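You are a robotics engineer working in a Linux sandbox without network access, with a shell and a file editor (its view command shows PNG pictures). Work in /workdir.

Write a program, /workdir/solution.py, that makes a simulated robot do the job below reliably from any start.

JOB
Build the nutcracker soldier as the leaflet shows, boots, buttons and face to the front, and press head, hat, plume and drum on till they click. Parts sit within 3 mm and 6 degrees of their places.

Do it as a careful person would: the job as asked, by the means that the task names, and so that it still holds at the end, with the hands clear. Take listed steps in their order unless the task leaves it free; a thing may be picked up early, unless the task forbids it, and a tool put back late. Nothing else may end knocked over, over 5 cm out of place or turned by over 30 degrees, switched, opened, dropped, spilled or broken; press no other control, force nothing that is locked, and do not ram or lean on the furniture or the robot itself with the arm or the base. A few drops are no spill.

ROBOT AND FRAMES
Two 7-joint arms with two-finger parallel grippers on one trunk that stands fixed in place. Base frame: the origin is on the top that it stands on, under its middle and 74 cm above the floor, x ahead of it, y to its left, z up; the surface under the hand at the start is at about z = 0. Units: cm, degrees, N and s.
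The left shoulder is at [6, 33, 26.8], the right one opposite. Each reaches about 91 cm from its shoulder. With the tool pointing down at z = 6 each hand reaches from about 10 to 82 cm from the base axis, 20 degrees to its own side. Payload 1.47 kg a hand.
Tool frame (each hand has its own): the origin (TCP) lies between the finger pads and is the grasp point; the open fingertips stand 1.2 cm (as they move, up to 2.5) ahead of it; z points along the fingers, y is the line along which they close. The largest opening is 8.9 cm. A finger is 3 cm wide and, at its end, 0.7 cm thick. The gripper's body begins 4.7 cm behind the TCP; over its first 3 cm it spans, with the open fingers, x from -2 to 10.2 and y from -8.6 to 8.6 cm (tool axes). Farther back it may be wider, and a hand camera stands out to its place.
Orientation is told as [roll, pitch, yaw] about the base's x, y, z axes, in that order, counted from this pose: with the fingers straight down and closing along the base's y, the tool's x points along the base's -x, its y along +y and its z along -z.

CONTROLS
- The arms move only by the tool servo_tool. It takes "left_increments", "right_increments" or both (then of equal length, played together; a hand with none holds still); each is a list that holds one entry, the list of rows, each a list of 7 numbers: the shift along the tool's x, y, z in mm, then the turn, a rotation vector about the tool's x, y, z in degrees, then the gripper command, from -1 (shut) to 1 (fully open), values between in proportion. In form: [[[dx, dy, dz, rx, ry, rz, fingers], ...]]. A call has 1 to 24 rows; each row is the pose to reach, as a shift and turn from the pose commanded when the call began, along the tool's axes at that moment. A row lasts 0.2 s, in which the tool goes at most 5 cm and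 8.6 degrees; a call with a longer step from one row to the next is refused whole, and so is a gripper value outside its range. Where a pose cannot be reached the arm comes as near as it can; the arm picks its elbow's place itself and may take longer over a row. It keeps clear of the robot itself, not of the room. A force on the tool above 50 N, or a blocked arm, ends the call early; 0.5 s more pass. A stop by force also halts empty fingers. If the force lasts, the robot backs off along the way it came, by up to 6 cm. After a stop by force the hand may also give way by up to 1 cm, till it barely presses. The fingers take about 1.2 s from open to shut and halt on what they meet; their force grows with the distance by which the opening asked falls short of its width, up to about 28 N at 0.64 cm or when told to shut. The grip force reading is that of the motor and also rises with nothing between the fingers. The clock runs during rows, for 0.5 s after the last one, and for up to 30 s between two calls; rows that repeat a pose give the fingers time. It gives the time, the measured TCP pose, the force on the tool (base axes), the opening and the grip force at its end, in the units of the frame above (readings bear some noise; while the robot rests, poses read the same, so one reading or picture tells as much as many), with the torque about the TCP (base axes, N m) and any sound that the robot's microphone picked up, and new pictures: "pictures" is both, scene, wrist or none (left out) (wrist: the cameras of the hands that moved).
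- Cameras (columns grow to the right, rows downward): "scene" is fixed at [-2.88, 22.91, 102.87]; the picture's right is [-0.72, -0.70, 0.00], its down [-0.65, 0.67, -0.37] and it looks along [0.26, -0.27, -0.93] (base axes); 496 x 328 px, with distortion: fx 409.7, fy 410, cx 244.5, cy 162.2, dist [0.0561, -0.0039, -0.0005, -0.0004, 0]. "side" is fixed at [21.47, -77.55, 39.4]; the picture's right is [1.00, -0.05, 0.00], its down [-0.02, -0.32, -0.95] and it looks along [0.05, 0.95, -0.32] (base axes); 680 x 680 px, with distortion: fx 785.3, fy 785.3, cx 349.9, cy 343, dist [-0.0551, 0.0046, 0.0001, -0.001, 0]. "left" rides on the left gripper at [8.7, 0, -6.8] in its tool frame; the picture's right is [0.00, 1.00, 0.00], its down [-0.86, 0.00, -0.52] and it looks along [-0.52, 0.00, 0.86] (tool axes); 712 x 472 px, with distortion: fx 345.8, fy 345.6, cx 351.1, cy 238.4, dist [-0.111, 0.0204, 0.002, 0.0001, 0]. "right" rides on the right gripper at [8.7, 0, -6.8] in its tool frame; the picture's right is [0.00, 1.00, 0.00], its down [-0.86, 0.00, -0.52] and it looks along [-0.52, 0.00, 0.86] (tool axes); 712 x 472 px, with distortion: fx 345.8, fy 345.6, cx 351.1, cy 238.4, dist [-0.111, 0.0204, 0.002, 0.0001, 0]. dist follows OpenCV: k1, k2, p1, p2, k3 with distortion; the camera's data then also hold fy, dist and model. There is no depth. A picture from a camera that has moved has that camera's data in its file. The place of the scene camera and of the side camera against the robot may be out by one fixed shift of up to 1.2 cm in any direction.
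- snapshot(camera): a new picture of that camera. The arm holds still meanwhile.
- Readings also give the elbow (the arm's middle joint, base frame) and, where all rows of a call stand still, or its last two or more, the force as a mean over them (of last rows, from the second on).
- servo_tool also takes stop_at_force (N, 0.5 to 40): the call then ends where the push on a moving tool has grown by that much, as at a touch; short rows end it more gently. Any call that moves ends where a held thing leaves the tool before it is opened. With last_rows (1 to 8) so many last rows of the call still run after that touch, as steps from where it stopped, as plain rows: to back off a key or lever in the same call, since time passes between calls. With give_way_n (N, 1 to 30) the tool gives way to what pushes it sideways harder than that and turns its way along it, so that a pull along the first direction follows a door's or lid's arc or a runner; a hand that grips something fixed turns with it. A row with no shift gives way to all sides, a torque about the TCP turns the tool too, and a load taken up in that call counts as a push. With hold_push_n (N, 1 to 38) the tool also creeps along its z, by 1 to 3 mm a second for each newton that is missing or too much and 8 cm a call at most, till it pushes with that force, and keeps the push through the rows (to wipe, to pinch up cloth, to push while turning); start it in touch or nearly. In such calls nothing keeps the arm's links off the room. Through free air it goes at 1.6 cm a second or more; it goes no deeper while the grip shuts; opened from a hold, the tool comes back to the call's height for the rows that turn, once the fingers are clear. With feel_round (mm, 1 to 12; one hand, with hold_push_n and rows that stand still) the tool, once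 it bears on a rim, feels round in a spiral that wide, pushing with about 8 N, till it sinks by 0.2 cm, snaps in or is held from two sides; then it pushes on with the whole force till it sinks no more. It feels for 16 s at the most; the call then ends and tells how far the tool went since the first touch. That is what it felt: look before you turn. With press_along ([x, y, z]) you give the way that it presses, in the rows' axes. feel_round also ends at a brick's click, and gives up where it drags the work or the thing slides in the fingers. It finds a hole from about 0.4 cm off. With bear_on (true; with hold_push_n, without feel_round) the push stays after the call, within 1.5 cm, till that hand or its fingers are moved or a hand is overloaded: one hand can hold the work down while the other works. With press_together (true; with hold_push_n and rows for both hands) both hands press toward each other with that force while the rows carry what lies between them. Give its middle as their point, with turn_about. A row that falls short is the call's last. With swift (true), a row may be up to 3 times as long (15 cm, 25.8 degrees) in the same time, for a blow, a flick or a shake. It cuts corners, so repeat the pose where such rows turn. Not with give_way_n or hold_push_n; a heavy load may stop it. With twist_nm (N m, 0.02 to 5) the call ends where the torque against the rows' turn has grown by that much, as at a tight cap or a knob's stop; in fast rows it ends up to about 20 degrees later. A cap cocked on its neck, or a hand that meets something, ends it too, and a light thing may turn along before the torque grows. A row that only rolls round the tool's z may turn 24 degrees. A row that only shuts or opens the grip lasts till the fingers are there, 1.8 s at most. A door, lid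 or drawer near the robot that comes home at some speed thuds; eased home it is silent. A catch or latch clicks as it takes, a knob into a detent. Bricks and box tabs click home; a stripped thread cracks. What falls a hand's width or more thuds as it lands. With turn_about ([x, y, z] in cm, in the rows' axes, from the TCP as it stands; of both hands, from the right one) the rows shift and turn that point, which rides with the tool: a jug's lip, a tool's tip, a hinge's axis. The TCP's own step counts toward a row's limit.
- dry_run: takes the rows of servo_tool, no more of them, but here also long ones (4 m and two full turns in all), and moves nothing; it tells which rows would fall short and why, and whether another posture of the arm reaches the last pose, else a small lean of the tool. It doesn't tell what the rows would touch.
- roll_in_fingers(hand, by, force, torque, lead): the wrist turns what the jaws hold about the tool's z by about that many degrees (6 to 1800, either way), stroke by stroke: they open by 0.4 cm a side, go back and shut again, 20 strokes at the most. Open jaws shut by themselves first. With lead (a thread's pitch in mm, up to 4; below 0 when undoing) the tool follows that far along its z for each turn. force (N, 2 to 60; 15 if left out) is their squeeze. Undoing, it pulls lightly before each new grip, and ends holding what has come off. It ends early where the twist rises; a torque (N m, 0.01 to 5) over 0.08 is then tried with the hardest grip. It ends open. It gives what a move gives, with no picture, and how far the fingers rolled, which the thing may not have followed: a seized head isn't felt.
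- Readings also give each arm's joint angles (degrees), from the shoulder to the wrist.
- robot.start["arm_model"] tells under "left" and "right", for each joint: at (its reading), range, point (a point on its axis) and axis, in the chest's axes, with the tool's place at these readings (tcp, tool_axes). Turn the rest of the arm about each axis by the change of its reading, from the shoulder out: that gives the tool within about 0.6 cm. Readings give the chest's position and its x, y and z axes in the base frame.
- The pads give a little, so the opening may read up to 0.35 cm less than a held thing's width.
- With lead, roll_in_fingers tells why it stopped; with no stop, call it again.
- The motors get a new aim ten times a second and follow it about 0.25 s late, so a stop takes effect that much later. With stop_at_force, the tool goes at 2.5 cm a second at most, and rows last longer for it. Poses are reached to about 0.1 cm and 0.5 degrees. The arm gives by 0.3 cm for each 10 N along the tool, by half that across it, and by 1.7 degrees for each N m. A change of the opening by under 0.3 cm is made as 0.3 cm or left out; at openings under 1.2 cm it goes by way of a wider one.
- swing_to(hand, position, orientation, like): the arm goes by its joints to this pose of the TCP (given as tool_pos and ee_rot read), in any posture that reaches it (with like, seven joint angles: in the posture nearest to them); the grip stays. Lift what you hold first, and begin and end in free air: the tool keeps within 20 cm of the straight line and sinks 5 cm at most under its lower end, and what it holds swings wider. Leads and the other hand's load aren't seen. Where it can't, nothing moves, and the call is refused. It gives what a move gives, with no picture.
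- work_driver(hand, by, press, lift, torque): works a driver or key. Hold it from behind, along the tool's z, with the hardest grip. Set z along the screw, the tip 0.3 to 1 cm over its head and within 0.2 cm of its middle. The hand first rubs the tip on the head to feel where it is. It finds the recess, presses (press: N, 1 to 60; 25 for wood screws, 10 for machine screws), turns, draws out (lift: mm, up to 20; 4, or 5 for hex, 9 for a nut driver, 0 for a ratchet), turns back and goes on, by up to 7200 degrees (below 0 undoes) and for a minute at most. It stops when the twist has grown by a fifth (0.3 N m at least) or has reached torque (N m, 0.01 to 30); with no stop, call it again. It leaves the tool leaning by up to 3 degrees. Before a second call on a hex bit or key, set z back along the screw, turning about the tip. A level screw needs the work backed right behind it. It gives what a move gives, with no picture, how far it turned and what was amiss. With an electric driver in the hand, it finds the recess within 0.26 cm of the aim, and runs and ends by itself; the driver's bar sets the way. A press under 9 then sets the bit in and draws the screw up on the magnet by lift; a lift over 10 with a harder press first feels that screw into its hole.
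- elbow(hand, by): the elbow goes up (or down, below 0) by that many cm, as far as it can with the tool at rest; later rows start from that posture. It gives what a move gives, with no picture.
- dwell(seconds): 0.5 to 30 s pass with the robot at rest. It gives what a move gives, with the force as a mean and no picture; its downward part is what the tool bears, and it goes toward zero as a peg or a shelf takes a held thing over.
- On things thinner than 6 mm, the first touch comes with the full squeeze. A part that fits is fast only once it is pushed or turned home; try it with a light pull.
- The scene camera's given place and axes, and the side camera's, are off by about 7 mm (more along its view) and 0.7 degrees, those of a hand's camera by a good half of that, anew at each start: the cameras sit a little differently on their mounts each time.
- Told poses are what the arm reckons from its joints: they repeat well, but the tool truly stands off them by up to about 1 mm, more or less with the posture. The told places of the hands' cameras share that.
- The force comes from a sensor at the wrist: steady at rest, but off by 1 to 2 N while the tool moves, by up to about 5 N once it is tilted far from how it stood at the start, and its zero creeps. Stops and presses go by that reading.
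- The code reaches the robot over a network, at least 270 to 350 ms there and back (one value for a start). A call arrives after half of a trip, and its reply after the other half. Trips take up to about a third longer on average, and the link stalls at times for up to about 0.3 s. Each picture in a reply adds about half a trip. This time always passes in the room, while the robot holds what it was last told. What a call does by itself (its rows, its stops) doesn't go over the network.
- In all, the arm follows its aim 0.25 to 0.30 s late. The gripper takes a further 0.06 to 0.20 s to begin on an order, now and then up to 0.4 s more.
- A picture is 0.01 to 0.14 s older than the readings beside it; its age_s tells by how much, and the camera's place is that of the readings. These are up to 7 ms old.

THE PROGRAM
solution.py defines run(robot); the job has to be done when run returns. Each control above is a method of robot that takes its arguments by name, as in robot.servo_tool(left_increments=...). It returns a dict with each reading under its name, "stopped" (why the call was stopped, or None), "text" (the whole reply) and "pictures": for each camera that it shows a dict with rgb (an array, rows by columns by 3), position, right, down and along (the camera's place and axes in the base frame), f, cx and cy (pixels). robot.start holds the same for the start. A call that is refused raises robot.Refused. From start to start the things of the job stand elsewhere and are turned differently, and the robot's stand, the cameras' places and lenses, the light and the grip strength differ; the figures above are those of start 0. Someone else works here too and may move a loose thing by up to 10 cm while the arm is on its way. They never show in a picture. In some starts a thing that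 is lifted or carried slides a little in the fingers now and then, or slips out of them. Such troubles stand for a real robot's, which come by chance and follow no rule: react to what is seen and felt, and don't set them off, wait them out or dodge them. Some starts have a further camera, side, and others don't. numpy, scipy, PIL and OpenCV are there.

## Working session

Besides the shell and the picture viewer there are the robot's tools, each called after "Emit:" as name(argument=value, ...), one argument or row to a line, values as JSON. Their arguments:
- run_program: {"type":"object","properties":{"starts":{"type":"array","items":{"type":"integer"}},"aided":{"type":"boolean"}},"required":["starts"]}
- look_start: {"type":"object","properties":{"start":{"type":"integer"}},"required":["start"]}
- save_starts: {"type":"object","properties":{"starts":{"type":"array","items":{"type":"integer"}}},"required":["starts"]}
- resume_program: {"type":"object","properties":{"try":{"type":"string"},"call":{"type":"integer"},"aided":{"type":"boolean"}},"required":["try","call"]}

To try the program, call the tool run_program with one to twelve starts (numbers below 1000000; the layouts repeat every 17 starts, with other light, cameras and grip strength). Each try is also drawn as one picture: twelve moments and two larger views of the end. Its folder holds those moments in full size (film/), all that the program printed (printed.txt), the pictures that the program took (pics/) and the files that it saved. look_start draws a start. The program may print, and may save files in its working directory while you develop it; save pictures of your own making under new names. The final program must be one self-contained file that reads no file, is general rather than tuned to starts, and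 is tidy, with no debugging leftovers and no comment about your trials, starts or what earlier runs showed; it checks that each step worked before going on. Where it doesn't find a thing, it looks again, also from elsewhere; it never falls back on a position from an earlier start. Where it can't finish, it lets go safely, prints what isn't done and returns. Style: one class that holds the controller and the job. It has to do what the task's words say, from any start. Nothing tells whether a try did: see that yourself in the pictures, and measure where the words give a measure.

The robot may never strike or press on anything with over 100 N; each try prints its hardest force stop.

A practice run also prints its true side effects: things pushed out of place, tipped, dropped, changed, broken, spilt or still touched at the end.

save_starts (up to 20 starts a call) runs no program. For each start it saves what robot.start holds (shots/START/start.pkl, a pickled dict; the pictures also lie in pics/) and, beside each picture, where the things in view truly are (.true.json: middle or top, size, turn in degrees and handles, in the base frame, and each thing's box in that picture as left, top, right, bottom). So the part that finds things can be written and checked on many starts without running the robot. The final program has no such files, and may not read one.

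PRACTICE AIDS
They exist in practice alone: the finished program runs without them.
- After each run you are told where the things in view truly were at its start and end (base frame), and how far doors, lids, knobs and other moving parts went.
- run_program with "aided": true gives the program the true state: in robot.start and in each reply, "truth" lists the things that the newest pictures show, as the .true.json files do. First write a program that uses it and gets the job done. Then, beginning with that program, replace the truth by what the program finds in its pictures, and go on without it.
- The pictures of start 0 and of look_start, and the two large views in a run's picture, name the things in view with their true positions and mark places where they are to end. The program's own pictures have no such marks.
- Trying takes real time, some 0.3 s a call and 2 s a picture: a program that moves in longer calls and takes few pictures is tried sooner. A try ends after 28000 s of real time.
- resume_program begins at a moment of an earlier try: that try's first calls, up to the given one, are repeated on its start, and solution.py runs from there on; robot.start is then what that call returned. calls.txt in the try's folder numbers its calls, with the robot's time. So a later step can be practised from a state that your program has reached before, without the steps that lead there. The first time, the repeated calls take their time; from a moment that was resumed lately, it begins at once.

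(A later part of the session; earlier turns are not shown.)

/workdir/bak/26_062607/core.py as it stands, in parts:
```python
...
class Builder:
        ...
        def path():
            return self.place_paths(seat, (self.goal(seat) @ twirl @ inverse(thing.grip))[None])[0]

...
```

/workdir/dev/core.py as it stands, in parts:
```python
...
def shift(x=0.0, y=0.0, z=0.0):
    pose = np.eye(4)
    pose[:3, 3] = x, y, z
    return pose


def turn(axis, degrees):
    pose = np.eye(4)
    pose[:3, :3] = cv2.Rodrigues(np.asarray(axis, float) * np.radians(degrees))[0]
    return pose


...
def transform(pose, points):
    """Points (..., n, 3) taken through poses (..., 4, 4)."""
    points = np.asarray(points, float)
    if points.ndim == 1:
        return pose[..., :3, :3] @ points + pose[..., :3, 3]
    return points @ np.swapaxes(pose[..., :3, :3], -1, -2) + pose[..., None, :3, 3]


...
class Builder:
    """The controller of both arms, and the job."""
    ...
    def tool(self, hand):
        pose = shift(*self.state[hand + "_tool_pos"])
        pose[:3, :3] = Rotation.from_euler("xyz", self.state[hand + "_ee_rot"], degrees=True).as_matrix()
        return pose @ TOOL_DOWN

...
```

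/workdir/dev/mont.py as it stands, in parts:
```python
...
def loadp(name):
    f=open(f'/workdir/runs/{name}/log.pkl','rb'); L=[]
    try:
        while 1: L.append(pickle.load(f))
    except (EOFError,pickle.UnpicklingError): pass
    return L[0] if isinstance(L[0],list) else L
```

Emit:
run_program(
  starts=[8,6,1,3,7,10,11,0,5,12],
  aided=true,
)

```text
start 8: the program ran to its end; ended at 1922 s after 571 calls; force stops 0; side effects: none; picture: runs/019_start8/film.png
truly, at the start (base frame, cm): nutcracker plinth middle [34.9, 0.6, 1.6], turned -21.0 degrees; booted leg middle [16.6, 32.3, 1.0], turned -41.0 degrees; booted leg middle [23.5, 11.1, 1.4], turned 141.0 degrees; soldier coat middle [9.9, -16.9, 3.9], turned 149.0 degrees; soldier arm middle [44.2, 12.5, 3.7], turned -151.0 degrees; soldier arm middle [14.4, 2.8, 3.7], turned 0.0 degrees; gilt staff middle [38.7, 19.1, 8.3], turned -90.0 degrees; soldier head middle [26.8, -24.4, 1.9], turned -138.0 degrees; soldier hat middle [32.8, -12.6, 1.9], turned -58.0 degrees; hat plume middle [38.5, 25.0, 3.2], turned -90.0 degrees; toy drum middle [44.0, -22.0, 1.4], turned -97.0 degrees; drying rack middle [31.5, 22.0, 1.2], turned -90.0 degrees; nutcracker leaflet middle [60.7, -1.0, 13.3], turned -90.0 degrees; art brush middle [40.0, 48.8, 12.6], turned -40.0 degrees; art brush middle [40.5, 50.5, 12.6], turned 8.0 degrees; art brush middle [39.8, 51.5, 12.5], turned 5.0 degrees
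truly, at the end (base frame, cm): nutcracker plinth middle [34.8, 0.6, 1.6], turned -21.0 degrees; booted leg middle [33.8, 1.3, 5.3], turned -21.0 degrees; booted leg middle [36.1, 0.4, 5.3], turned -23.0 degrees; soldier coat middle [15.8, -11.4, 3.9], turned -96.0 degrees; soldier arm middle [44.2, 12.5, 3.7], turned -151.0 degrees; soldier arm middle [14.4, 2.8, 3.7], turned 0.0 degrees; gilt staff middle [38.7, 19.1, 8.3], turned -90.0 degrees; soldier head middle [26.8, -24.4, 1.9], turned -138.0 degrees; soldier hat middle [32.8, -12.6, 1.9], turned -58.0 degrees; hat plume middle [38.5, 25.0, 3.2], turned -90.0 degrees; toy drum middle [44.0, -22.0, 1.4], turned -97.0 degrees
Not done: staff, plume, coat, hat, drum, head, one arm, other arm
real 1440 cpu 208 mem 270

start 6: the program ran to its end; ended at 1151 s after 378 calls; force stops 0; side effects: none; picture: runs/019_start6/film.png
truly, at the start (base frame, cm): nutcracker plinth middle [21.9, 6.6, 1.6], turned -43.0 degrees; booted leg middle [3.0, 10.1, 1.1], turned -59.0 degrees; booted leg middle [9.1, 22.6, 4.8], turned 51.0 degrees; soldier coat middle [-1.7, -13.6, 3.9], turned 137.0 degrees; soldier arm middle [39.3, 26.9, 3.7], turned -100.0 degrees; soldier arm middle [14.1, -10.5, 3.7], turned 150.0 degrees; gilt staff middle [30.7, 22.8, 8.3], turned -92.0 degrees; soldier head middle [16.8, -27.1, 1.9], turned -103.0 degrees; soldier hat middle [27.1, -7.2, 1.9], turned 5.0 degrees; hat plume middle [30.8, 28.7, 3.2], turned -92.0 degrees; toy drum middle [25.8, -22.4, 1.4], turned -103.0 degrees; art brush middle [30.0, 48.8, 12.6], turned -40.0 degrees; art brush middle [29.0, 48.2, 12.6], turned -72.0 degrees; art brush middle [30.5, 50.5, 12.6], turned 8.0 degrees;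 nutcracker leaflet middle [50.2, -0.8, 13.3], turned -89.0 degrees; art brush middle [29.8, 51.5, 12.5], turned 5.0 degrees
truly, at the end (base frame, cm): nutcracker plinth middle [21.7, 6.9, 1.6], turned -43.0 degrees; booted leg middle [22.8, 6.3, 5.3], turned -44.0 degrees; booted leg middle [21.0, 8.0, 5.3], turned -44.0 degrees; soldier coat middle [22.3, 7.5, 12.7], turned -42.0 degrees; soldier arm middle [24.4, 5.7, 11.6], turned -41.0 degrees; soldier arm middle [20.1, 9.4, 11.6], turned 139.0 degrees; gilt staff middle [16.6, 9.5, 8.2], turned 119.0 degrees; soldier head middle [22.1, 7.3, 17.8], turned -41.0 degrees; soldier hat middle [22.3, 7.5, 20.9], turned 55.0 degrees; hat plume middle [22.3, 7.5, 23.6], turned -175.0 degrees; toy drum middle [23.0, 1.9, 3.2], turned -175.0 degrees
Not done: staff, one arm
real 987 cpu 151 mem 221

start 1: the program ran to its end; ended at 980 s after 315 calls; force stops 0; side effects: none; picture: runs/019_start1/film.png
truly, at the start (base frame, cm): nutcracker plinth middle [38.7, -1.9, 1.6], turned -80.0 degrees; booted leg middle [46.2, 21.0, 1.1], turned 170.0 degrees; booted leg middle [18.6, 22.6, 4.8], turned -32.0 degrees; soldier coat middle [13.8, 5.1, 3.9], turned -91.0 degrees; soldier arm middle [21.7, 6.0, 3.7], turned 104.0 degrees; soldier arm middle [29.1, 38.7, 3.7], turned 48.0 degrees; gilt staff middle [42.2, 25.1, 8.3], turned -88.0 degrees; soldier head middle [25.3, -11.0, 1.9], turned -147.0 degrees; soldier hat middle [40.5, -14.4, 1.9], turned -161.0 degrees; hat plume middle [41.8, 30.9, 3.2], turned -88.0 degrees; toy drum middle [29.6, -22.5, 1.4], turned -117.0 degrees; nutcracker leaflet middle [57.6, 7.2, 13.3], turned -89.0 degrees; drying rack middle [34.9, 27.7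, 1.2], turned -88.0 degrees; wood stain tin middle [36.5, -44.0, 5.9], turned -105.0 degrees; art brush middle [39.0, 53.2, 12.6], turned -72.0 degrees; art brush middle [40.0, 53.8, 12.6], turned -40.0 degrees
truly, at the end (base frame, cm): nutcracker plinth middle [38.8, -1.9, 1.6], turned -79.0 degrees; booted leg middle [39.3, -3.1, 5.3], turned -81.0 degrees; booted leg middle [38.8, -0.6, 5.3], turned -79.0 degrees; soldier coat middle [39.6, -1.8, 12.7], turned -79.0 degrees; soldier arm middle [39.2, 0.9, 11.6], turned 100.0 degrees; soldier arm middle [40.2, -4.4, 11.6], turned -79.0 degrees; gilt staff middle [36.7, 3.7, 8.2], turned 176.0 degrees; soldier head middle [39.3, -1.8, 17.8], turned -79.0 degrees; soldier hat middle [39.6, -1.8, 20.9], turned -59.0 degrees; hat plume middle [39.6, -1.8, 23.6], turned 56.0 degrees; toy drum middle [36.9, -6.7, 3.2], turned -46.0 degrees
The soldier is built.
real 934 cpu 146 mem 240

start 3: the program ran to its end; ended at 976 s after 313 calls; force stops 0; side effects: none; picture: runs/019_start3/film.png
truly, at the start (base frame, cm): nutcracker plinth middle [34.3, 11.5, 1.6], turned 119.0 degrees; booted leg middle [45.9, 28.8, 1.1], turned -124.0 degrees; booted leg middle [29.0, 27.7, 4.8], turned 74.0 degrees; soldier coat middle [19.9, -18.1, 3.9], turned -44.0 degrees; soldier arm middle [46.7, 51.1, 3.7], turned 119.0 degrees; soldier arm middle [48.4, 45.0, 3.7], turned -19.0 degrees; gilt staff middle [41.8, 35.6, 8.3], turned -91.0 degrees; soldier head middle [25.2, -5.8, 1.9], turned 70.0 degrees; soldier hat middle [42.6, -3.8, 1.9], turned 138.0 degrees; hat plume middle [41.8, 41.5, 3.2], turned -91.0 degrees; toy drum middle [35.9, -16.7, 1.4], turned 6.0 degrees; art brush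 middle [44.0, 63.2, 12.6], turned -72.0 degrees; art brush middle [45.0, 63.8, 12.6], turned -40.0 degrees; art brush middle [45.5, 65.5, 12.6], turned 8.0 degrees; art brush middle [44.8, 66.5, 12.5], turned 5.0 degrees; nutcracker leaflet middle [64.1, 15.8, 13.3], turned -90.0 degrees
truly, at the end (base frame, cm): nutcracker plinth middle [34.3, 11.4, 1.6], turned 119.0 degrees; booted leg middle [34.6, 10.1, 5.3], turned 119.0 degrees; booted leg middle [33.4, 12.3, 5.3], turned 119.0 degrees; soldier coat middle [33.6, 11.0, 12.7], turned 118.0 degrees; soldier arm middle [32.2, 13.4, 11.6], turned 120.0 degrees; soldier arm middle [34.8, 8.5, 11.6], turned -63.0 degrees; gilt staff middle [38.4, 6.8, 8.2], turned -121.0 degrees; soldier head middle [33.8, 11.1, 17.8], turned 118.0 degrees; soldier hat middle [33.6, 11.0, 20.9], turned 106.0 degrees; hat plume middle [33.6, 11.0, 23.6], turned 43.0 degrees; toy drum middle [34.7, 16.5, 3.2], turned 65.0 degrees
Not done: staff
real 877 cpu 133 mem 217

start 7: the program ran to its end; ended at 1597 s after 450 calls; force stops 0; side effects: none; picture: runs/019_start7/film.png
truly, at the start (base frame, cm): nutcracker plinth middle [32.6, -1.9, 1.6], turned -59.0 degrees; booted leg middle [53.6, 24.4, 1.5], turned -86.0 degrees; booted leg middle [41.9, 12.5, 4.8], turned 40.0 degrees; soldier coat middle [11.5, -20.6, 3.9], turned 179.0 degrees; soldier arm middle [22.7, 13.2, 3.7], turned -65.0 degrees; soldier arm middle [19.9, 4.5, 3.7], turned -151.0 degrees; gilt staff middle [42.2, 24.7, 8.3], turned -81.0 degrees; soldier head middle [20.8, -21.1, 1.9], turned 167.0 degrees; soldier hat middle [42.6, -15.8, 1.9], turned -72.0 degrees; hat plume middle [41.1, 30.5, 3.2], turned -81.0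 degrees; toy drum middle [34.4, -21.1, 1.4], turned 66.0 degrees; nutcracker leaflet middle [58.8, -4.6, 13.3], turned -91.0 degrees; drying rack middle [34.7, 26.4, 1.2], turned -81.0 degrees; art brush middle [39.0, 48.2, 12.6], turned -72.0 degrees; art brush middle [40.0, 48.8, 12.6], turned -40.0 degrees; art brush middle [40.5, 50.5, 12.6], turned 8.0 degrees
truly, at the end (base frame, cm): nutcracker plinth middle [32.7, -1.9, 1.6], turned -59.0 degrees; booted leg middle [26.9, 28.0, 3.5], turned -163.0 degrees; booted leg middle [32.3, -0.7, 5.3], turned -59.0 degrees; soldier coat middle [11.5, -20.6, 3.9], turned 179.0 degrees; soldier arm middle [22.7, 13.2, 3.7], turned -65.0 degrees; soldier arm middle [19.9, 4.5, 3.7], turned -151.0 degrees; gilt staff middle [42.1, 24.7, 8.3], turned -81.0 degrees; soldier head middle [20.8, -21.1, 1.9], turned 167.0 degrees; soldier hat middle [42.6, -15.8, 1.9], turned -72.0 degrees; hat plume middle [40.9, 30.5, 3.2], turned -81.0 degrees; toy drum middle [34.4, -21.1, 1.4], turned 66.0 degrees
Not done: staff, plume, coat, hat, drum, head, other leg, one arm, other arm
real 1159 cpu 114 mem 257

start 10: the program ran to its end; ended at 1323 s after 428 calls; force stops 0; side effects: none; picture: runs/019_start10/film.png
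truly, at the start (base frame, cm): nutcracker plinth middle [27.0, 8.0, 1.6], turned -110.0 degrees; booted leg middle [36.8, 47.7, 1.1], turned 154.0 degrees; booted leg middle [25.6, 24.3, 4.8], turned -32.0 degrees; soldier coat middle [14.5, 1.6, 3.9], turned -159.0 degrees; soldier arm middle [5.6, 22.0, 3.7], turned -87.0 degrees; soldier arm middle [7.8, 15.2, 3.7], turned -139.0 degrees; gilt staff middle [31.5, 29.5, 8.3], turned -86.0 degrees; soldier head middle [7.6, -17.7, 1.9], turned -180.0 degrees; soldier hat middle [30.9, -8.4, 1.9], turned -109.0 degrees; hat plume middle [30.9, 35.3, 3.2], turned -86.0 degrees; toy drum middle [31.3, -19.8, 1.4], turned -73.0 degrees; art brush middle [29.8, 61.5, 12.5], turned 5.0 degrees; art brush middle [30.5, 60.5, 12.6], turned 8.0 degrees; art brush middle [30.0, 58.8, 12.6], turned -40.0 degrees; art brush middle [29.0, 58.2, 12.6], turned -72.0 degrees; nutcracker leaflet middle [50.0, 10.2, 13.3], turned -92.0 degrees
truly, at the end (base frame, cm): nutcracker plinth middle [27.2, 7.9, 1.6], turned -111.0 degrees; booted leg middle [27.0, 6.6, 5.3], turned -110.0 degrees; booted leg middle [27.9, 9.0, 5.3], turned -112.0 degrees; soldier coat middle [28.0, 7.6, 12.7], turned -111.0 degrees; soldier arm middle [29.0, 10.2, 11.6], turned 69.0 degrees; soldier arm middle [27.0, 5.1, 11.6], turned -111.0 degrees; gilt staff middle [28.1, 13.6, 8.2], turned -82.0 degrees; soldier head middle [27.7, 7.7, 17.8], turned -111.0 degrees; soldier hat middle [28.0, 7.6, 20.9], turned -129.0 degrees; hat plume middle [28.0, 7.6, 23.6], turned -168.0 degrees; toy drum middle [23.0, 4.9, 3.2], turned 11.0 degrees
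The soldier is built.
real 1260 cpu 234 mem 272

start 11: the program ran to its end; ended at 1178 s after 382 calls; force stops 0; side effects: none; picture: runs/019_start11/film.png
truly, at the start (base frame, cm): nutcracker plinth middle [37.8, 7.6, 1.6], turned 8.0 degrees; booted leg middle [20.6, 44.2, 1.0], turned -176.0 degrees; booted leg middle [19.1, 21.4, 1.1], turned -167.0 degrees; soldier coat middle [41.3, 21.6, 3.9], turned 24.0 degrees; soldier arm middle [25.1, 50.5, 3.7], turned -143.0 degrees; soldier arm middle [14.3, 24.8, 3.7], turned -147.0 degrees; gilt staff middle [39.9, 30.2, 8.3], turned -90.0 degrees; soldier head middle [24.1, -18.0, 1.9], turned 114.0 degrees; soldier hat middle [26.0, -5.2, 1.9], turned 45.0 degrees; hat plume middle [39.7, 36.1, 3.2], turned -90.0 degrees; toy drum middle [34.3, -16.7, 1.4], turned -162.0 degrees; art brush middle [39.8, 61.5, 12.5], turned 5.0 degrees; art brush middle [39.0, 58.2, 12.6], turned -72.0 degrees; art brush middle [40.5, 60.5, 12.6], turned 8.0 degrees; art brush middle [40.0, 58.8, 12.6], turned -40.0 degrees; nutcracker leaflet middle [58.4, -1.9, 13.3], turned -93.0 degrees
truly, at the end (base frame, cm): nutcracker plinth middle [37.7, 7.5, 1.6], turned 9.0 degrees; booted leg middle [36.4, 7.6, 5.3], turned 10.0 degrees; booted leg middle [38.9, 8.0, 5.3], turned 9.0 degrees; soldier coat middle [37.6, 8.3, 12.7], turned 10.0 degrees; soldier arm middle [40.3, 8.8, 11.6], turned 9.0 degrees; soldier arm middle [34.9, 7.8, 11.6], turned -169.0 degrees; gilt staff middle [32.3, 5.1, 8.2], turned 129.0 degrees; soldier head middle [37.6, 8.0, 17.8], turned 11.0 degrees; soldier hat middle [37.6, 8.3, 20.9], turned 10.0 degrees; hat plume middle [37.6, 8.3, 23.6], turned 40.0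 degrees; toy drum middle [42.4, 5.4, 3.2], turned -109.0 degrees
Not done: staff
real 1051 cpu 177 mem 248

start 0: the program ran to its end; ended at 1330 s after 426 calls; force stops 0; side effects: none; picture: runs/019_start0/film.png
truly, at the start (base frame, cm): nutcracker plinth middle [27.9, 0.7, 1.6], turned -99.0 degrees; booted leg middle [27.8, 38.4, 1.1], turned 180.0 degrees; booted leg middle [21.4, 11.7, 4.8], turned -87.0 degrees; soldier coat middle [13.2, -0.2, 3.9], turned -19.0 degrees; soldier arm middle [4.2, 7.6, 3.7], turned 60.0 degrees; soldier arm middle [20.4, 35.2, 0.7], turned -81.0 degrees; gilt staff middle [28.7, 19.1, 8.3], turned -90.0 degrees; soldier head middle [18.4, -24.3, 2.6], turned -114.0 degrees; soldier hat middle [13.3, -13.8, 1.9], turned -120.0 degrees; hat plume middle [28.5, 25.0, 3.2], turned -90.0 degrees; toy drum middle [35.1, -27.6, 1.4], turned -72.0 degrees; nutcracker leaflet middle [50.3, 3.5, 13.3], turned -91.0 degrees; art brush middle [29.0, 48.2, 12.6], turned -72.0 degrees; art brush middle [30.0, 48.8, 12.6], turned -40.0 degrees; art brush middle [30.5, 50.5, 12.6], turned 8.0 degrees; drying rack middle [21.5, 22.0, 1.2], turned -90.0 degrees
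truly, at the end (base frame, cm): nutcracker plinth middle [28.0, 0.7, 1.6], turned -98.0 degrees; booted leg middle [28.1, -0.5, 5.3], turned -107.0 degrees; booted leg middle [28.5, 1.9, 5.3], turned -99.0 degrees; soldier coat middle [28.8, 0.6, 12.7], turned -99.0 degrees; soldier arm middle [29.3, 3.3, 11.6], turned 81.0 degrees; soldier arm middle [28.4, -2.1, 11.6], turned -100.0 degrees; gilt staff middle [27.4, 6.1, 8.2], turned 22.0 degrees; soldier head middle [28.5, 0.6, 17.8], turned -99.0 degrees; soldier hat middle [28.8, 0.6, 20.9], turned 110.0 degrees; hat plume middle [28.8, 0.6, 23.6], turned -25.0 degrees; toy drum middle [24.6, -3.1, 3.2], turned 9.0 degrees
Not done: staff
real 1218 cpu 219 mem 262

start 5: the program ran to its end; ended at 911 s after 288 calls; force stops 0; side effects: none; picture: runs/019_start5/film.png
truly, at the start (base frame, cm): nutcracker plinth middle [35.5, -1.6, 1.6], turned -51.0 degrees; booted leg middle [18.5, 26.1, 2.3], turned 108.0 degrees; booted leg middle [45.1, 18.5, 4.8], turned 63.0 degrees; soldier coat middle [31.8, -35.5, 3.9], turned -39.0 degrees; soldier arm middle [15.0, 4.2, 3.7], turned -111.0 degrees; soldier arm middle [17.7, 17.1, 3.7], turned -109.0 degrees; gilt staff middle [38.1, 22.3, 8.3], turned -90.0 degrees; soldier head middle [24.2, -16.5, 2.6], turned -78.0 degrees; soldier hat middle [21.1, -6.4, 1.9], turned -91.0 degrees; hat plume middle [38.2, 28.3, 3.2], turned -90.0 degrees; toy drum middle [36.0, -18.3, 1.4], turned -80.0 degrees; nutcracker leaflet middle [58.3, 2.9, 13.3], turned -89.0 degrees; drying rack middle [31.1, 25.4, 1.2], turned -90.0 degrees; art brush middle [39.0, 48.2, 12.6], turned -72.0 degrees; art brush middle [40.0, 48.8, 12.6], turned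 -40.0 degrees; art brush middle [40.5, 50.5, 12.6], turned 8.0 degrees
truly, at the end (base frame, cm): nutcracker plinth middle [35.5, -1.5, 1.6], turned -50.0 degrees; booted leg middle [36.5, -2.3, 5.3], turned -50.0 degrees; booted leg middle [34.9, -0.3, 5.3], turned -54.0 degrees; soldier coat middle [36.2, -1.0, 12.7], turned -50.0 degrees; soldier arm middle [37.9, -3.1, 11.6], turned -50.0 degrees; soldier arm middle [34.4, 1.2, 11.6], turned 130.0 degrees; gilt staff middle [30.9, 2.5, 8.2], turned 120.0 degrees; soldier head middle [35.9, -1.2, 17.8], turned -50.0 degrees; soldier hat middle [36.2, -1.0, 20.9], turned -97.0 degrees; hat plume middle [36.2, -1.0, 23.6], turned 43.0 degrees; toy drum middle [36.1, -6.6, 3.2], turned -58.0 degrees
Not done: staff
real 853 cpu 126 mem 222

start 12: the program ran to its end; ended at 721 s after 240 calls; force stops 0; side effects: none; picture: runs/019_start12/film.png
truly, at the start (base frame, cm): nutcracker plinth middle [38.0, -0.9, 1.6], turned 2.0 degrees; booted leg middle [30.1, 18.5, 2.8], turned 41.0 degrees; booted leg middle [52.9, 33.1, 4.8], turned 140.0 degrees; soldier coat middle [21.5, -7.9, 3.9], turned -105.0 degrees; soldier arm middle [21.3, 34.7, 3.7], turned -50.0 degrees; soldier arm middle [46.2, 11.4, 3.7], turned 32.0 degrees; gilt staff middle [43.7, 24.1, 8.3], turned -90.0 degrees; soldier head middle [17.4, -16.4, 2.6], turned -105.0 degrees; soldier hat middle [45.2, -12.6, 1.9], turned -88.0 degrees; hat plume middle [43.5, 30.0, 3.2], turned -90.0 degrees; toy drum middle [26.6, -20.9, 1.4], turned -83.0 degrees; art brush middle [44.8, 56.5, 12.5], turned 5.0 degrees; art brush middle [45.5, 55.5, 12.6], turned 8.0 degrees; art brush middle [44.0, 53.2, 12.6],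 turned -72.0 degrees; art brush middle [45.0, 53.8, 12.6], turned -40.0 degrees; tall glass middle [43.3, 55.1, 7.5], turned -90.0 degrees
truly, at the end (base frame, cm): nutcracker plinth middle [37.9, -0.9, 1.6], turned 2.0 degrees; booted leg middle [39.1, -0.6, 5.3], turned 1.0 degrees; booted leg middle [36.6, -0.7, 5.3], turned 2.0 degrees; soldier coat middle [37.9, -0.1, 12.7], turned 2.0 degrees; soldier arm middle [35.1, -0.2, 11.6], turned -179.0 degrees; soldier arm middle [40.6, 0.0, 11.6], turned 3.0 degrees; gilt staff middle [32.3, -2.3, 8.2], turned 163.0 degrees; soldier head middle [37.9, -0.4, 17.8], turned 2.0 degrees; soldier hat middle [37.9, -0.1, 20.9], turned -116.0 degrees; hat plume middle [37.9, -0.1, 23.6], turned -149.0 degrees; toy drum middle [42.3, -3.6, 3.2], turned -172.0 degrees
The soldier is built.
real 708 cpu 94 mem 225
```

```bash
cd /workdir/dev; export OMP_NUM_THREADS=1 OPENBLAS_NUM_THREADS=1; python res.py 019; for s in 3 11 0 5 6; do echo == $s; grep -E "audit staff" /workdir/runs/019_start$s/notes.txt; done
```

```text
019_start0 n426 t1330 {'recover': 5, 'gone': 1, 'snap': 8} leg[-0.1 -0.   0. ] y-9 t0; arm[ 0.1 -0.  -0. ] y-2 t2; arm[-0.1  0.1 -0. ] y-1 t2; staff[ 0.3 -0.1 -0. ] y0 t3
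019_start1 n315 t980 {'recover': 2, 'REFUSED': 2, 'snap': 7} leg[ 0. -0.  0.] y-2 t0; arm[ 0.1  0.1 -0. ] y0 t3; arm[-0.   0.1 -0. ] y-1 t3; staff[-0.3  0.2 -0. ] y0 t3
019_start10 n428 t1322 {'DROPPED': 2, 'recover': 5, 'put failed': 3, 'REFUSED': 4, 'snap': 7} arm[0. 0. 0.] y0 t2; arm[-0.2  0.1  0. ] y0 t3
019_start11 n382 t1178 {'recover': 4, 'put failed': 2, 'REFUSED': 2, 'snap': 8} arm[ 0.1  0.1 -0. ] y0 t2; arm[-0.1 -0.1 -0. ] y2 t2; head[-0.  -0.1  0.1] y2 t0; staff[-0.1 -0.3 -0. ] y0 t3
019_start12 n240 t721 {'snap': 8} arm[ 0.1  0.  -0. ] y1 t3; arm[-0.1 -0.  -0. ] y-1 t3
019_start3 n313 t976 {'recover': 1, 'REFUSED': 4, 'snap': 6} arm[ 0.1  0.1 -0. ] y1 t3; arm[-0.1  0.2 -0. ] y-2 t2; staff[-0.4 -0.2 -0. ] y0 t3
019_start5 n288 t911 {'SLID': 1, 'recover': 1, 'snap': 8} leg[-0.1  0.   0. ] y-4 t0; arm[ 0.1  0.  -0. ] y0 t3; arm[-0.1  0.1 -0. ] y0 t3; staff[-0.4  0.2 -0. ] y0 t4
019_start6 n378 t1150 {'recover': 2, 'snap': 8} arm[ 0.2  0.2 -0. ] y2 t3; arm[-0.2 -0.1 -0. ] y2 t3; head[0.  0.  0.1] y2 t0; staff[ 0.1 -0.4 -0. ] y0 t3
019_start7 n450 t1597 {'SLID': 1, 'DROPPED': 1, 'recover': 14, 'put failed': 2, 'REFUSED': 1, 'thud': 1} leg[-2.5 -0.   0. ] y0 t0; coat[  5.1 -28.6  -8.8] y-122 t0; arm[-14.7  -8.5  -7.9] y-92 t0; arm[-9.4 -8.5 -7.9] y88 t0; head[ 10.3 -20.6 -15.8] y-134 t90; hat[ 17.    0.5 -19. ] y0 t0; plume[-23.5  22.9 -20.3] y0 t0; staff[-12.4  23.    0.1] y0 t2; drum[13.  -5.6 -1.8] y0 t0
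019_start8 n571 t1922 {'SLID': 1, 'DROPPED': 1, 'recover': 16, 'put failed': 3, 'thud': 1} leg[ 0. -0.  0.] y-2 t0; coat[-13.4 -18.8  -8.8] y-75 t180; arm[ 1.9 13.7 -7.9] y-130 t0; arm[ 7.2 13.7 -7.9] y50 t0; head[  1.5 -26.8 -15.8] y-117 t90; hat[  2.9 -13.8 -19. ] y0 t0; plume[ -5.3  23.3 -20.3] y0 t0; staff[ 2.6 19.9  0.1] y0 t1; drum[ 12.4 -15.   -1.8] y0 t0
== 3
270 824 staff audit staff 0.65 [-0.03 -0.04 -0.  ] t 2.1 s 0.0 0.83
272 835 staff audit staff 0.99 [-0.01 -0.01 -0.  ] t 2.6 s 0.0 1.01
274 846 staff audit staff 0.97 [-0.02 -0.01  0.01] t 2.6 s 0.0 1.02
276 858 staff audit staff 0.96 [-0.02 -0.02  0.02] t 2.6 s 0.0 1.03
297 912 next audit staff 0.98 [-0.04  0.03 -0.05] t 3.4 s 0.0 1.36
307 952 next audit staff 0.99 [-0.02  0.02 -0.02] t 3.5 s 0.0 1.39
311 969 next audit staff 0.98 [-0.03  0.05 -0.07] t 3.5 s 0.0 1.38
== 11
355 1086 staff audit staff 0.98 [-0.04  0.01  0.03] t 2.5 s 0.0 0.99
357 1100 staff audit staff 0.96 [-0.04  0.02  0.02] t 2.5 s 0.0 0.99
359 1112 staff audit staff 0.96 [-0.03 -0.    0.01] t 2.5 s 0.0 0.99
361 1124 staff audit staff 0.98 [-0.04  0.02  0.03] t 2.5 s 0.0 1.00
380 1170 next audit staff 0.99 [-0.05  0.03 -0.04] t 2.7 s 0.0 1.06
== 0
366 1151 staff audit staff 0.84 [-0.01  0.04 -0.01] t 2.1 s 0.0 0.83
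385 1208 staff audit staff 0.42 [ 0.09 -0.07 -0.03] t 0.9 s -0.0 0.37
417 1297 next audit staff 0.69 [ 0.04  0.   -0.27] t 1.4 s -0.0 0.93
422 1316 staff audit staff 0.42 [ 0.07 -0.   -0.38] t 1.9 s -0.0 1.29
424 1322 next audit staff 0.82 [ 0.06  0.   -0.09] t 2.8 s -0.0 1.12
== 5
247 771 staff audit staff 0.52 [-0.12  0.01  0.  ] t 0.7 s -0.0 0.41
268 824 next audit staff 0.55 [-0.03 -0.    0.24] t 1.7 s 0.0 0.81
270 837 staff audit staff 0.51 [-0.07  0.03  0.23] t 2.3 s 0.0 0.93
272 849 staff audit staff 0.54 [-0.09  0.06  0.23] t 2.4 s 0.0 0.94
274 862 staff audit staff 0.53 [-0.11  0.08  0.2 ] t 2.4 s -0.0 0.96
278 871 next audit staff 0.63 [-0.14  0.11  0.19] t 1.6 s 0.0 0.88
286 903 next audit staff 0.87 [-0.08  0.1   0.04] t 2.9 s 0.0 1.14
== 6
312 946 staff audit staff 0.65 [ 0.04  0.01 -0.  ] t 1.0 s 0.0 0.38
331 994 next audit staff 0.86 [ 0.03  0.03 -0.31] t 3.0 s 0.0 1.17
356 1076 staff audit staff 0.70 [ 0.02 -0.07 -0.07] t 0.6 s 0.0 0.33
358 1082 next audit staff 0.97 [ 0.   -0.02 -0.05] t 3.0 s 0.0 1.18
366 1110 staff audit staff 0.90 [ 0.02 -0.02 -0.01] t 3.2 s 0.0 1.26
374 1137 staff audit staff 0.90 [-0.   -0.01 -0.01] t 3.2 s 0.0 1.25
376 1143 next audit staff 0.97 [-0.   -0.02 -0.02] t 3.1 s 0.0 1.24
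```

```bash
cd /workdir/runs; grep -vE " (firm|line|in|home|base|press|STOP|slide) " 019_start8/notes.txt | cut -c1-170 | head -120
```

```text
27 117 survey mount [ 0.32  0.52  0.19 -0.23 -0.32  0.08] [ 0.26  0.28 -0.94 -0.01 -0.18  0.42]
29 143 one leg plan left rack 10.9 [  0.98  -1.76   7.   -47.42 -80.65 -47.42]
34 160 one leg inspect 0.03 0.8 []
38 170 one leg grip [ 0.03  0.02 -0.02 -0.01 -0.27 -0.06]
42 180 one leg SLID 0.95 88 [-0.09  0.09 -0.06  1.1   0.86  3.34]
47 191 one leg recover ['one leg']
56 219 one leg still lost []
58 227 one leg plan right plinth 0.4 [  0.58  -0.16   5.27 178.46 -23.49   0.  ]
62 238 one leg inspect 0.01 0.1 []
66 247 one leg grip [-0.01 -0.01  0.    0.06  0.14  0.53]
80 290 one leg audit one leg 0.96 [ 0.   -0.05  0.06] t 0.5 s -3.1 0.52
82 298 one leg inspect 0.03 0.4 []
91 321 one leg audit one leg 0.95 [ 0.01 -0.03  0.04] t 0.3 s 0.1 0.17
96 337 other leg plan right None 9.8 [ -2.2    0.6    3.67  10.01  74.53 -13.05]
101 382 other leg inspect 0.08 1.1 []
105 390 other leg grip [ 0.06 -0.02  0.07 -0.28  0.12  0.85]
113 410 other leg recover ['other leg']
119 432 other leg still lost []
123 445 other leg plan right plinth 4.0 [ -1.68  -0.02   5.1   -0.79 150.     0.21]
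128 461 other leg inspect 0.04 0.2 []
132 470 other leg grip [ 0.1  -0.   -0.05  0.07  0.21 41.76]
138 490 other leg stirred 0.03
146 514 other leg audit other leg 0.93 [-0.01 -0.04 -0.  ] t 0.2 s -33.7 5.62
148 521 other leg inspect 0.02 0.6 []
157 546 other leg audit other leg 0.94 [ 0.02 -0.01 -0.01] t 0.2 s 1.2 0.20
159 554 coat plan left plinth 0.4 [  -0.38   -0.65    4.82   90.   -155.88   -0.  ]
161 560 coat inspect 0.01 0.2 []
165 569 coat grip [-0.01  0.   -0.    0.01  0.05  0.18]
166 574 coat DROPPED coat
166 574 coat HEARD thud
166 574 coat put failed
166 574 coat recover ['coat']
169 588 coat still lost []
182 626 coat plan left plinth 3.4 [  0.73   0.47   4.52 149.45  43.9  -61.9 ]
184 635 coat inspect 0.01 0.5 []
188 644 coat grip [0.02 0.03 0.06 0.15 0.51 0.  ]
209 690 coat put failed
212 701 coat audit one leg 0.69 [ 0.    0.01 -0.08] t 0.2 s -2.8 0.47
212 701 coat audit other leg 0.70 [ 0.01  0.01 -0.03] t 0.3 s 0.8 0.15
231 740 coat put failed
234 751 coat audit one leg 0.64 [ 0.    0.03 -0.09] t 0.3 s -2.9 0.48
234 751 coat audit other leg 0.81 [-0.01  0.01 -0.05] t 0.6 s 0.8 0.17
240 765 coat recover ['coat']
258 829 coat still lost ['coat']
265 851 coat plan None
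265 851 coat recover ['coat']
284 918 coat still lost ['coat']
291 942 coat plan None
291 942 coat recover ['coat']
310 1009 coat still lost ['coat']
317 1032 coat plan None
317 1032 coat recover ['coat']
336 1099 coat still lost ['coat']
343 1123 coat plan None
343 1123 coat recover ['coat']
362 1190 coat still lost ['coat']
369 1211 coat plan None
369 1211 coat recover ['coat']
388 1278 coat still lost ['coat']
395 1301 coat plan None
395 1301 coat recover ['coat']
414 1368 coat still lost ['coat']
421 1392 coat plan None
421 1392 coat recover ['coat']
440 1461 coat still lost ['coat']
447 1484 coat plan None
447 1484 coat recover ['coat']
466 1551 coat still lost ['coat']
473 1575 coat plan None
473 1575 coat recover ['coat']
492 1642 coat still lost ['coat']
499 1666 coat plan None
499 1666 coat recover ['coat']
518 1734 coat still lost ['coat']
525 1756 coat plan None
525 1756 coat recover ['coat']
544 1825 coat still lost ['coat']
551 1848 coat plan None
551 1848 coat recover ['coat']
570 1915 coat still lost ['coat']
```

```bash
cd /workdir/dev; export OMP_NUM_THREADS=1 OPENBLAS_NUM_THREADS=1; cat q13.py; python q13.py 019 | cut -c1-260; cat /workdir/start0/pics/000_scene.json | head -50; ls /workdir/shots | head -30
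```

```text
from rp import *
for run in sorted(glob.glob('/workdir/runs/%s*'%sys.argv[1])):
    run=os.path.basename(run); L=loadp(run); o=[]; last=None; held=False
    for t,r in L[1:]:
        if t not in('staff','drum','next'): continue
        h=r['belief']['staff'][1]
        if h: held=True; b=Builder.__new__(Builder); b.state=r; g=inverse(r['belief']['staff'][0])@b.tool(h) if 'left_tool_pos' in r else g
        T={q['name']:q for q in r.get('truth') or []}
        if held and r.get('pictures') and 'gilt staff' in T and 'nutcracker plinth' in T:
            P=T['nutcracker plinth']; F=shift(*P['centre'][:2])@turn(Z,P['yaw']); d=transform(inverse(F),T['gilt staff']['centre'])-[-5.6,-1.2,8.3]
            s='%s%s t%d'%('*' if h else '',np.round(d[:2],1),T['gilt staff']['tilt'])
            if np.abs(d[:2]).max()<.8 and (not h or d[2]<2): o.append('%d%s %s'%(r['n'],t[0],s))
    if held: print(run,'grip z %.1f slant %.0f'%(g[2,3],np.degrees(np.arctan2(g[2,0],-g[2,2]))),' | '.join(([x for x in o if '*' in x][-1:]+[x for x in o if '*' not in x])[:9]))
019_start0 grip z 7.1 slant -30 359s *[-0.1 -0.2] t0 | 365s [0.2 0.1] t2 | 366s [0.2 0.1] t2 | 368s [0.2 0.1] t2 | 369s [0.2 0.1] t2 | 376s [ 0.3 -0.1] t3 | 377s [ 0.3 -0.1] t3 | 378s [ 0.3 -0.1] t3 | 381s [ 0.3 -0.1] t3
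019_start1 grip z 7.1 slant -30 290s *[-0.1  0.1] t0 | 295s [-0.3  0.3] t3 | 296s [-0.3  0.3] t3 | 298d [-0.3  0.3] t3 | 299d [-0.3  0.3] t3 | 302d [-0.3  0.3] t3 | 303d [-0.3  0.3] t3 | 304d [-0.3  0.3] t3 | 310d [-0.3  0.2] t3
019_start10 grip z 7.0 slant -30 396s *[-0.1  0.2] t0 | 405s [-0.1 -0. ] t0 | 406s [-0.1 -0. ] t0 | 409d [-0.1 -0. ] t0 | 410d [-0.1 -0. ] t0 | 413d [-0.1 -0. ] t0 | 416d [-0.1 -0. ] t0 | 417d [-0.1 -0. ] t0 | 423d [-0. -0.] t0
019_start11 grip z 6.8 slant -45 348s *[-0.1 -0.1] t0 | 354s [ 0.  -0.2] t2 | 355s [ 0.  -0.2] t2 | 356s [ 0.  -0.2] t2 | 357s [ 0.  -0.2] t2 | 358s [ 0.  -0.2] t2 | 359s [ 0.  -0.2] t2 | 360s [ 0.  -0.2] t2 | 361s [ 0.  -0.2] t2
019_start12 grip z 11.1 slant -30 211s *[-0.  -0.1] t0 | 217s [-0. -0.] t0 | 218s [-0. -0.] t0 | 220d [-0. -0.] t0 | 221d [-0. -0.] t0 | 224d [-0. -0.] t0 | 225d [-0. -0.] t0 | 226d [-0. -0.] t0 | 235d [-0. -0.] t0
019_start3 grip z 9.1 slant -29 263s *[-0.1 -0.1] t0 | 269s [-0.3 -0.1] t3 | 270s [-0.3 -0.1] t3 | 271s [-0.3 -0.1] t3 | 272s [-0.3 -0.1] t3 | 273s [-0.3 -0.1] t3 | 274s [-0.3 -0.1] t3 | 275s [-0.3 -0.1] t3 | 276s [-0.3 -0.1] t3
019_start5 grip z 11.1 slant -30 240s *[-0. -0.] t0 | 246s [-0.4  0.2] t3 | 247s [-0.4  0.2] t3 | 249d [-0.4  0.2] t3 | 250d [-0.4  0.2] t3 | 253d [-0.4  0.2] t3 | 254d [-0.4  0.2] t3 | 255d [-0.4  0.2] t3 | 265d [-0.4  0.2] t4
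019_start6 grip z 7.1 slant -30 302s *[-0.2 -0. ] t0 | 308s [0.3 0.3] t3 | 312s [0.3 0.3] t3 | 314d [0.3 0.3] t3 | 315d [0.3 0.3] t3 | 318d [0.3 0.3] t3 | 319d [0.3 0.3] t3 | 320d [0.3 0.3] t3 | 328d [0.4 0.2] t3
{"position": [-2.88, 22.91, 102.87], "right": [-0.7174, -0.6966, 0.0], "down": [-0.6467, 0.666, -0.3718], "along": [0.259, -0.2667, -0.9283], "f": 409.7, "cx": 244.5, "cy": 162.2, "fy": 410.0, "dist": [0.0561, -0.0039, -0.0005, -0.0004, 0], "model": "radial", "age_s": 0.033}0
1
10
11
12
13
14
15
16
2
3
4
5
6
7
8
9
```

View /workdir/runs/019_start5/film.png

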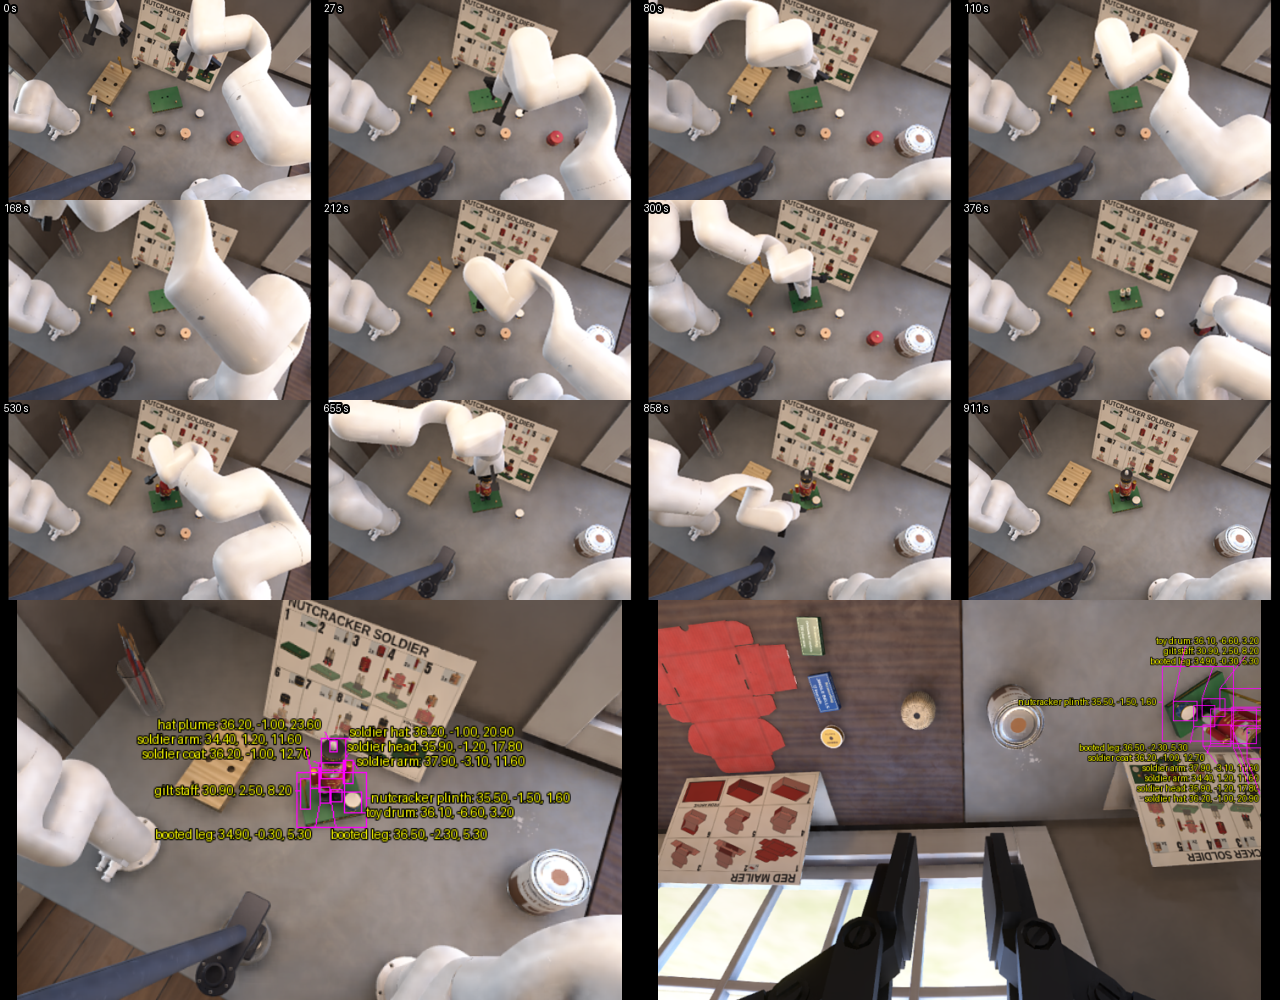

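```bash
cd /workdir/dev; export OMP_NUM_THREADS=1 OPENBLAS_NUM_THREADS=1; cat > q17.py <<'E'
from rp import *
for run in sorted(glob.glob('/workdir/runs/%s*'%sys.argv[1])):
    run=os.path.basename(run); L=[r for t,r in loadp(run)[1:] if 'left_tool_pos' in r]; b=Builder.__new__(Builder)
    for i in range(1,len(L)-3):
        h=L[i-1]['belief']['staff'][1]
        if h and not L[i]['belief']['staff'][1]:
            b.state=L[i-1]; tool=b.tool(h); F=L[i-1][h+'_wrist_force']; M=L[i-1][h+'_moment']; P0=L[i-1]['belief']['staff'][0]
            F1=L[i+1][h+'_wrist_force']; M1=L[i+1][h+'_moment']; b.state=L[i]; t2=b.tool(h)
            for r in L[i:]:
                T={q['name']:q for q in r.get('truth') or []}
                if r.get('pictures') and 'gilt staff' in T and 'nutcracker plinth' in T:
                    P=T['nutcracker plinth']; G=shift(*P['centre'][:2])@turn(Z,P['yaw']); d=np.array(T['gilt staff']['centre'])-transform(G,[-5.6,-1.2,8.2]); d[2]=0
                    y=tool[:3,1]; x=np.cross(y,Z); fr=np.array([x,y,Z])
                    print(run,L[i]['n'],'lean',(fr@d)[:2].round(2),'t',T['gilt staff']['tilt'],'belief axis',np.degrees(fr@P0[:3,2])[:2].round(1),'F',(fr@(np.array(F)-F1)).round(1),'M',(fr@(np.array(M)-M1)).round(2),'spring',(fr@(t2-tool)[:3,3]).round(2),'z',(fr@tool[:3,2]).round(1)); break
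E
python q17.py 019; python q17.py 014; python q17.py 013
```

```text
019_start0 363 lean [0.24 0.03] t 2 belief axis [ 0.2 -0. ] F [1.1 0.  1.7] M [ 0.04 -0.1   0.02] spring [-0.1   0.04 -0.04] z [ 0.5  0.  -0.9]
019_start0 374 lean [ 0.29 -0.23] t 3 belief axis [-0. -0.] F [0.3 0.  2.6] M [-0.03 -0.05 -0.01] spring [ 0.01 -0.02 -0.04] z [ 0.5  0.  -0.9]
019_start1 293 lean [0.3  0.29] t 3 belief axis [ 0.1 -0.1] F [-0.3 -0.1  0.3] M [ 0.   -0.03  0.02] spring [0. 0. 0.] z [ 0.5  0.  -0.9]
019_start10 400 lean [-0.1 -0.1] t 0 belief axis [-0.2 -0. ] F [0.3 0.3 1.1] M [-0.01 -0.03 -0.01] spring [0. 0. 0.] z [ 0.5 -0.  -0.9]
019_start11 352 lean [-0.17 -0.18] t 2 belief axis [-0.   0.1] F [-0.1  0.5  3.2] M [0.11 0.02 0.03] spring [ 0.05  0.07 -0.09] z [ 0.7  0.  -0.7]
019_start12 215 lean [-0.04  0.03] t 0 belief axis [-0.2  0. ] F [ 0.2 -0.4  1.1] M [-0.11  0.01 -0.03] spring [ 0.01 -0.01  0.  ] z [ 0.5 -0.  -0.9]
019_start3 267 lean [-0.3   0.03] t 3 belief axis [ 0.1 -0. ] F [0.7 0.3 3.7] M [ 0.02 -0.11  0.  ] spring [ 0.   0.  -0.2] z [ 0.5 -0.  -0.9]
019_start5 244 lean [-0.07  0.48] t 3 belief axis [-0.3 -0.1] F [-0.2  0.9  4.1] M [-0.   -0.06 -0.03] spring [0.01 0.01 0.  ] z [ 0.5  0.  -0.9]
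019_start6 306 lean [0.39 0.15] t 3 belief axis [-0.  0.] F [ 1.7 -0.2  1.9] M [ 0.03 -0.1   0.01] spring [ 0.03  0.01 -0.09] z [ 0.5 -0.  -0.9]
019_start6 350 lean [-0.11 -0.37] t 3 belief axis [0. 0.] F [ 0.1 -0.2  0.1] M [-0.02  0.01  0.  ] spring [0. 0. 0.] z [ 0.5 -0.  -0.9]
014_start1 407 lean [ 0.02 -0.11] t 0 belief axis [ 0.1 -0. ] F [-0.1  0.1  1.4] M [0.02 0.05 0.01] spring [-0.02  0.01 -0.01] z [ 0.5  0.  -0.9]
014_start14 332 lean [0.22 0.19] t 3 belief axis [-0.1 -0.1] F [-0.1  0.2  0.9] M [-0.01  0.02  0.01] spring [0.01 0.01 0.  ] z [ 0.7  0.  -0.7]
014_start15 207 lean [-0.12  0.04] t 2 belief axis [-0.3 -0.1] F [0.6 0.3 2.9] M [ 0.07 -0.12  0.03] spring [ 0.01 -0.01 -0.11] z [ 0.5  0.  -0.9]
014_start16 383 lean [-0.05  0.03] t 0 belief axis [-0.1 -0. ] F [ 0.2 -0.2  0.7] M [0.01 0.01 0.01] spring [ 0.    0.   -0.01] z [ 0.5  0.  -0.9]
014_start2 253 lean [ 0.37 -0.24] t 3 belief axis [-0. -0.] F [ 0.  -0.1  0.4] M [0.01 0.05 0.  ] spring [0. 0. 0.] z [ 0.5 -0.  -0.9]
014_start3 463 lean [-0.06  0.07] t 0 belief axis [-0.1 -0.1] F [0.3 0.1 2.5] M [-0.01 -0.03  0.01] spring [-0.01 -0.   -0.11] z [ 0.7  0.  -0.7]
014_start4 294 lean [-0.15 -0.06] t 2 belief axis [ 0.  -0.1] F [-0.3  0.3  0.2] M [-0.03 -0.02 -0.02] spring [ 0.   -0.   -0.01] z [ 0.5  0.  -0.9]
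014_start6 390 lean [0.18 0.29] t 3 belief axis [-0.1  0.1] F [-0.4 -0.1  0.1] M [ 0.02 -0.02  0.02] spring [0.01 0.01 0.  ] z [ 0.5 -0.  -0.9]
014_start9 307 lean [-0.05 -0.3 ] t 3 belief axis [-0.1  0.4] F [ 0.1 -0.2  0.1] M [0.01 0.03 0.02] spring [-0.    0.01  0.  ] z [ 0.7  0.  -0.7]
```

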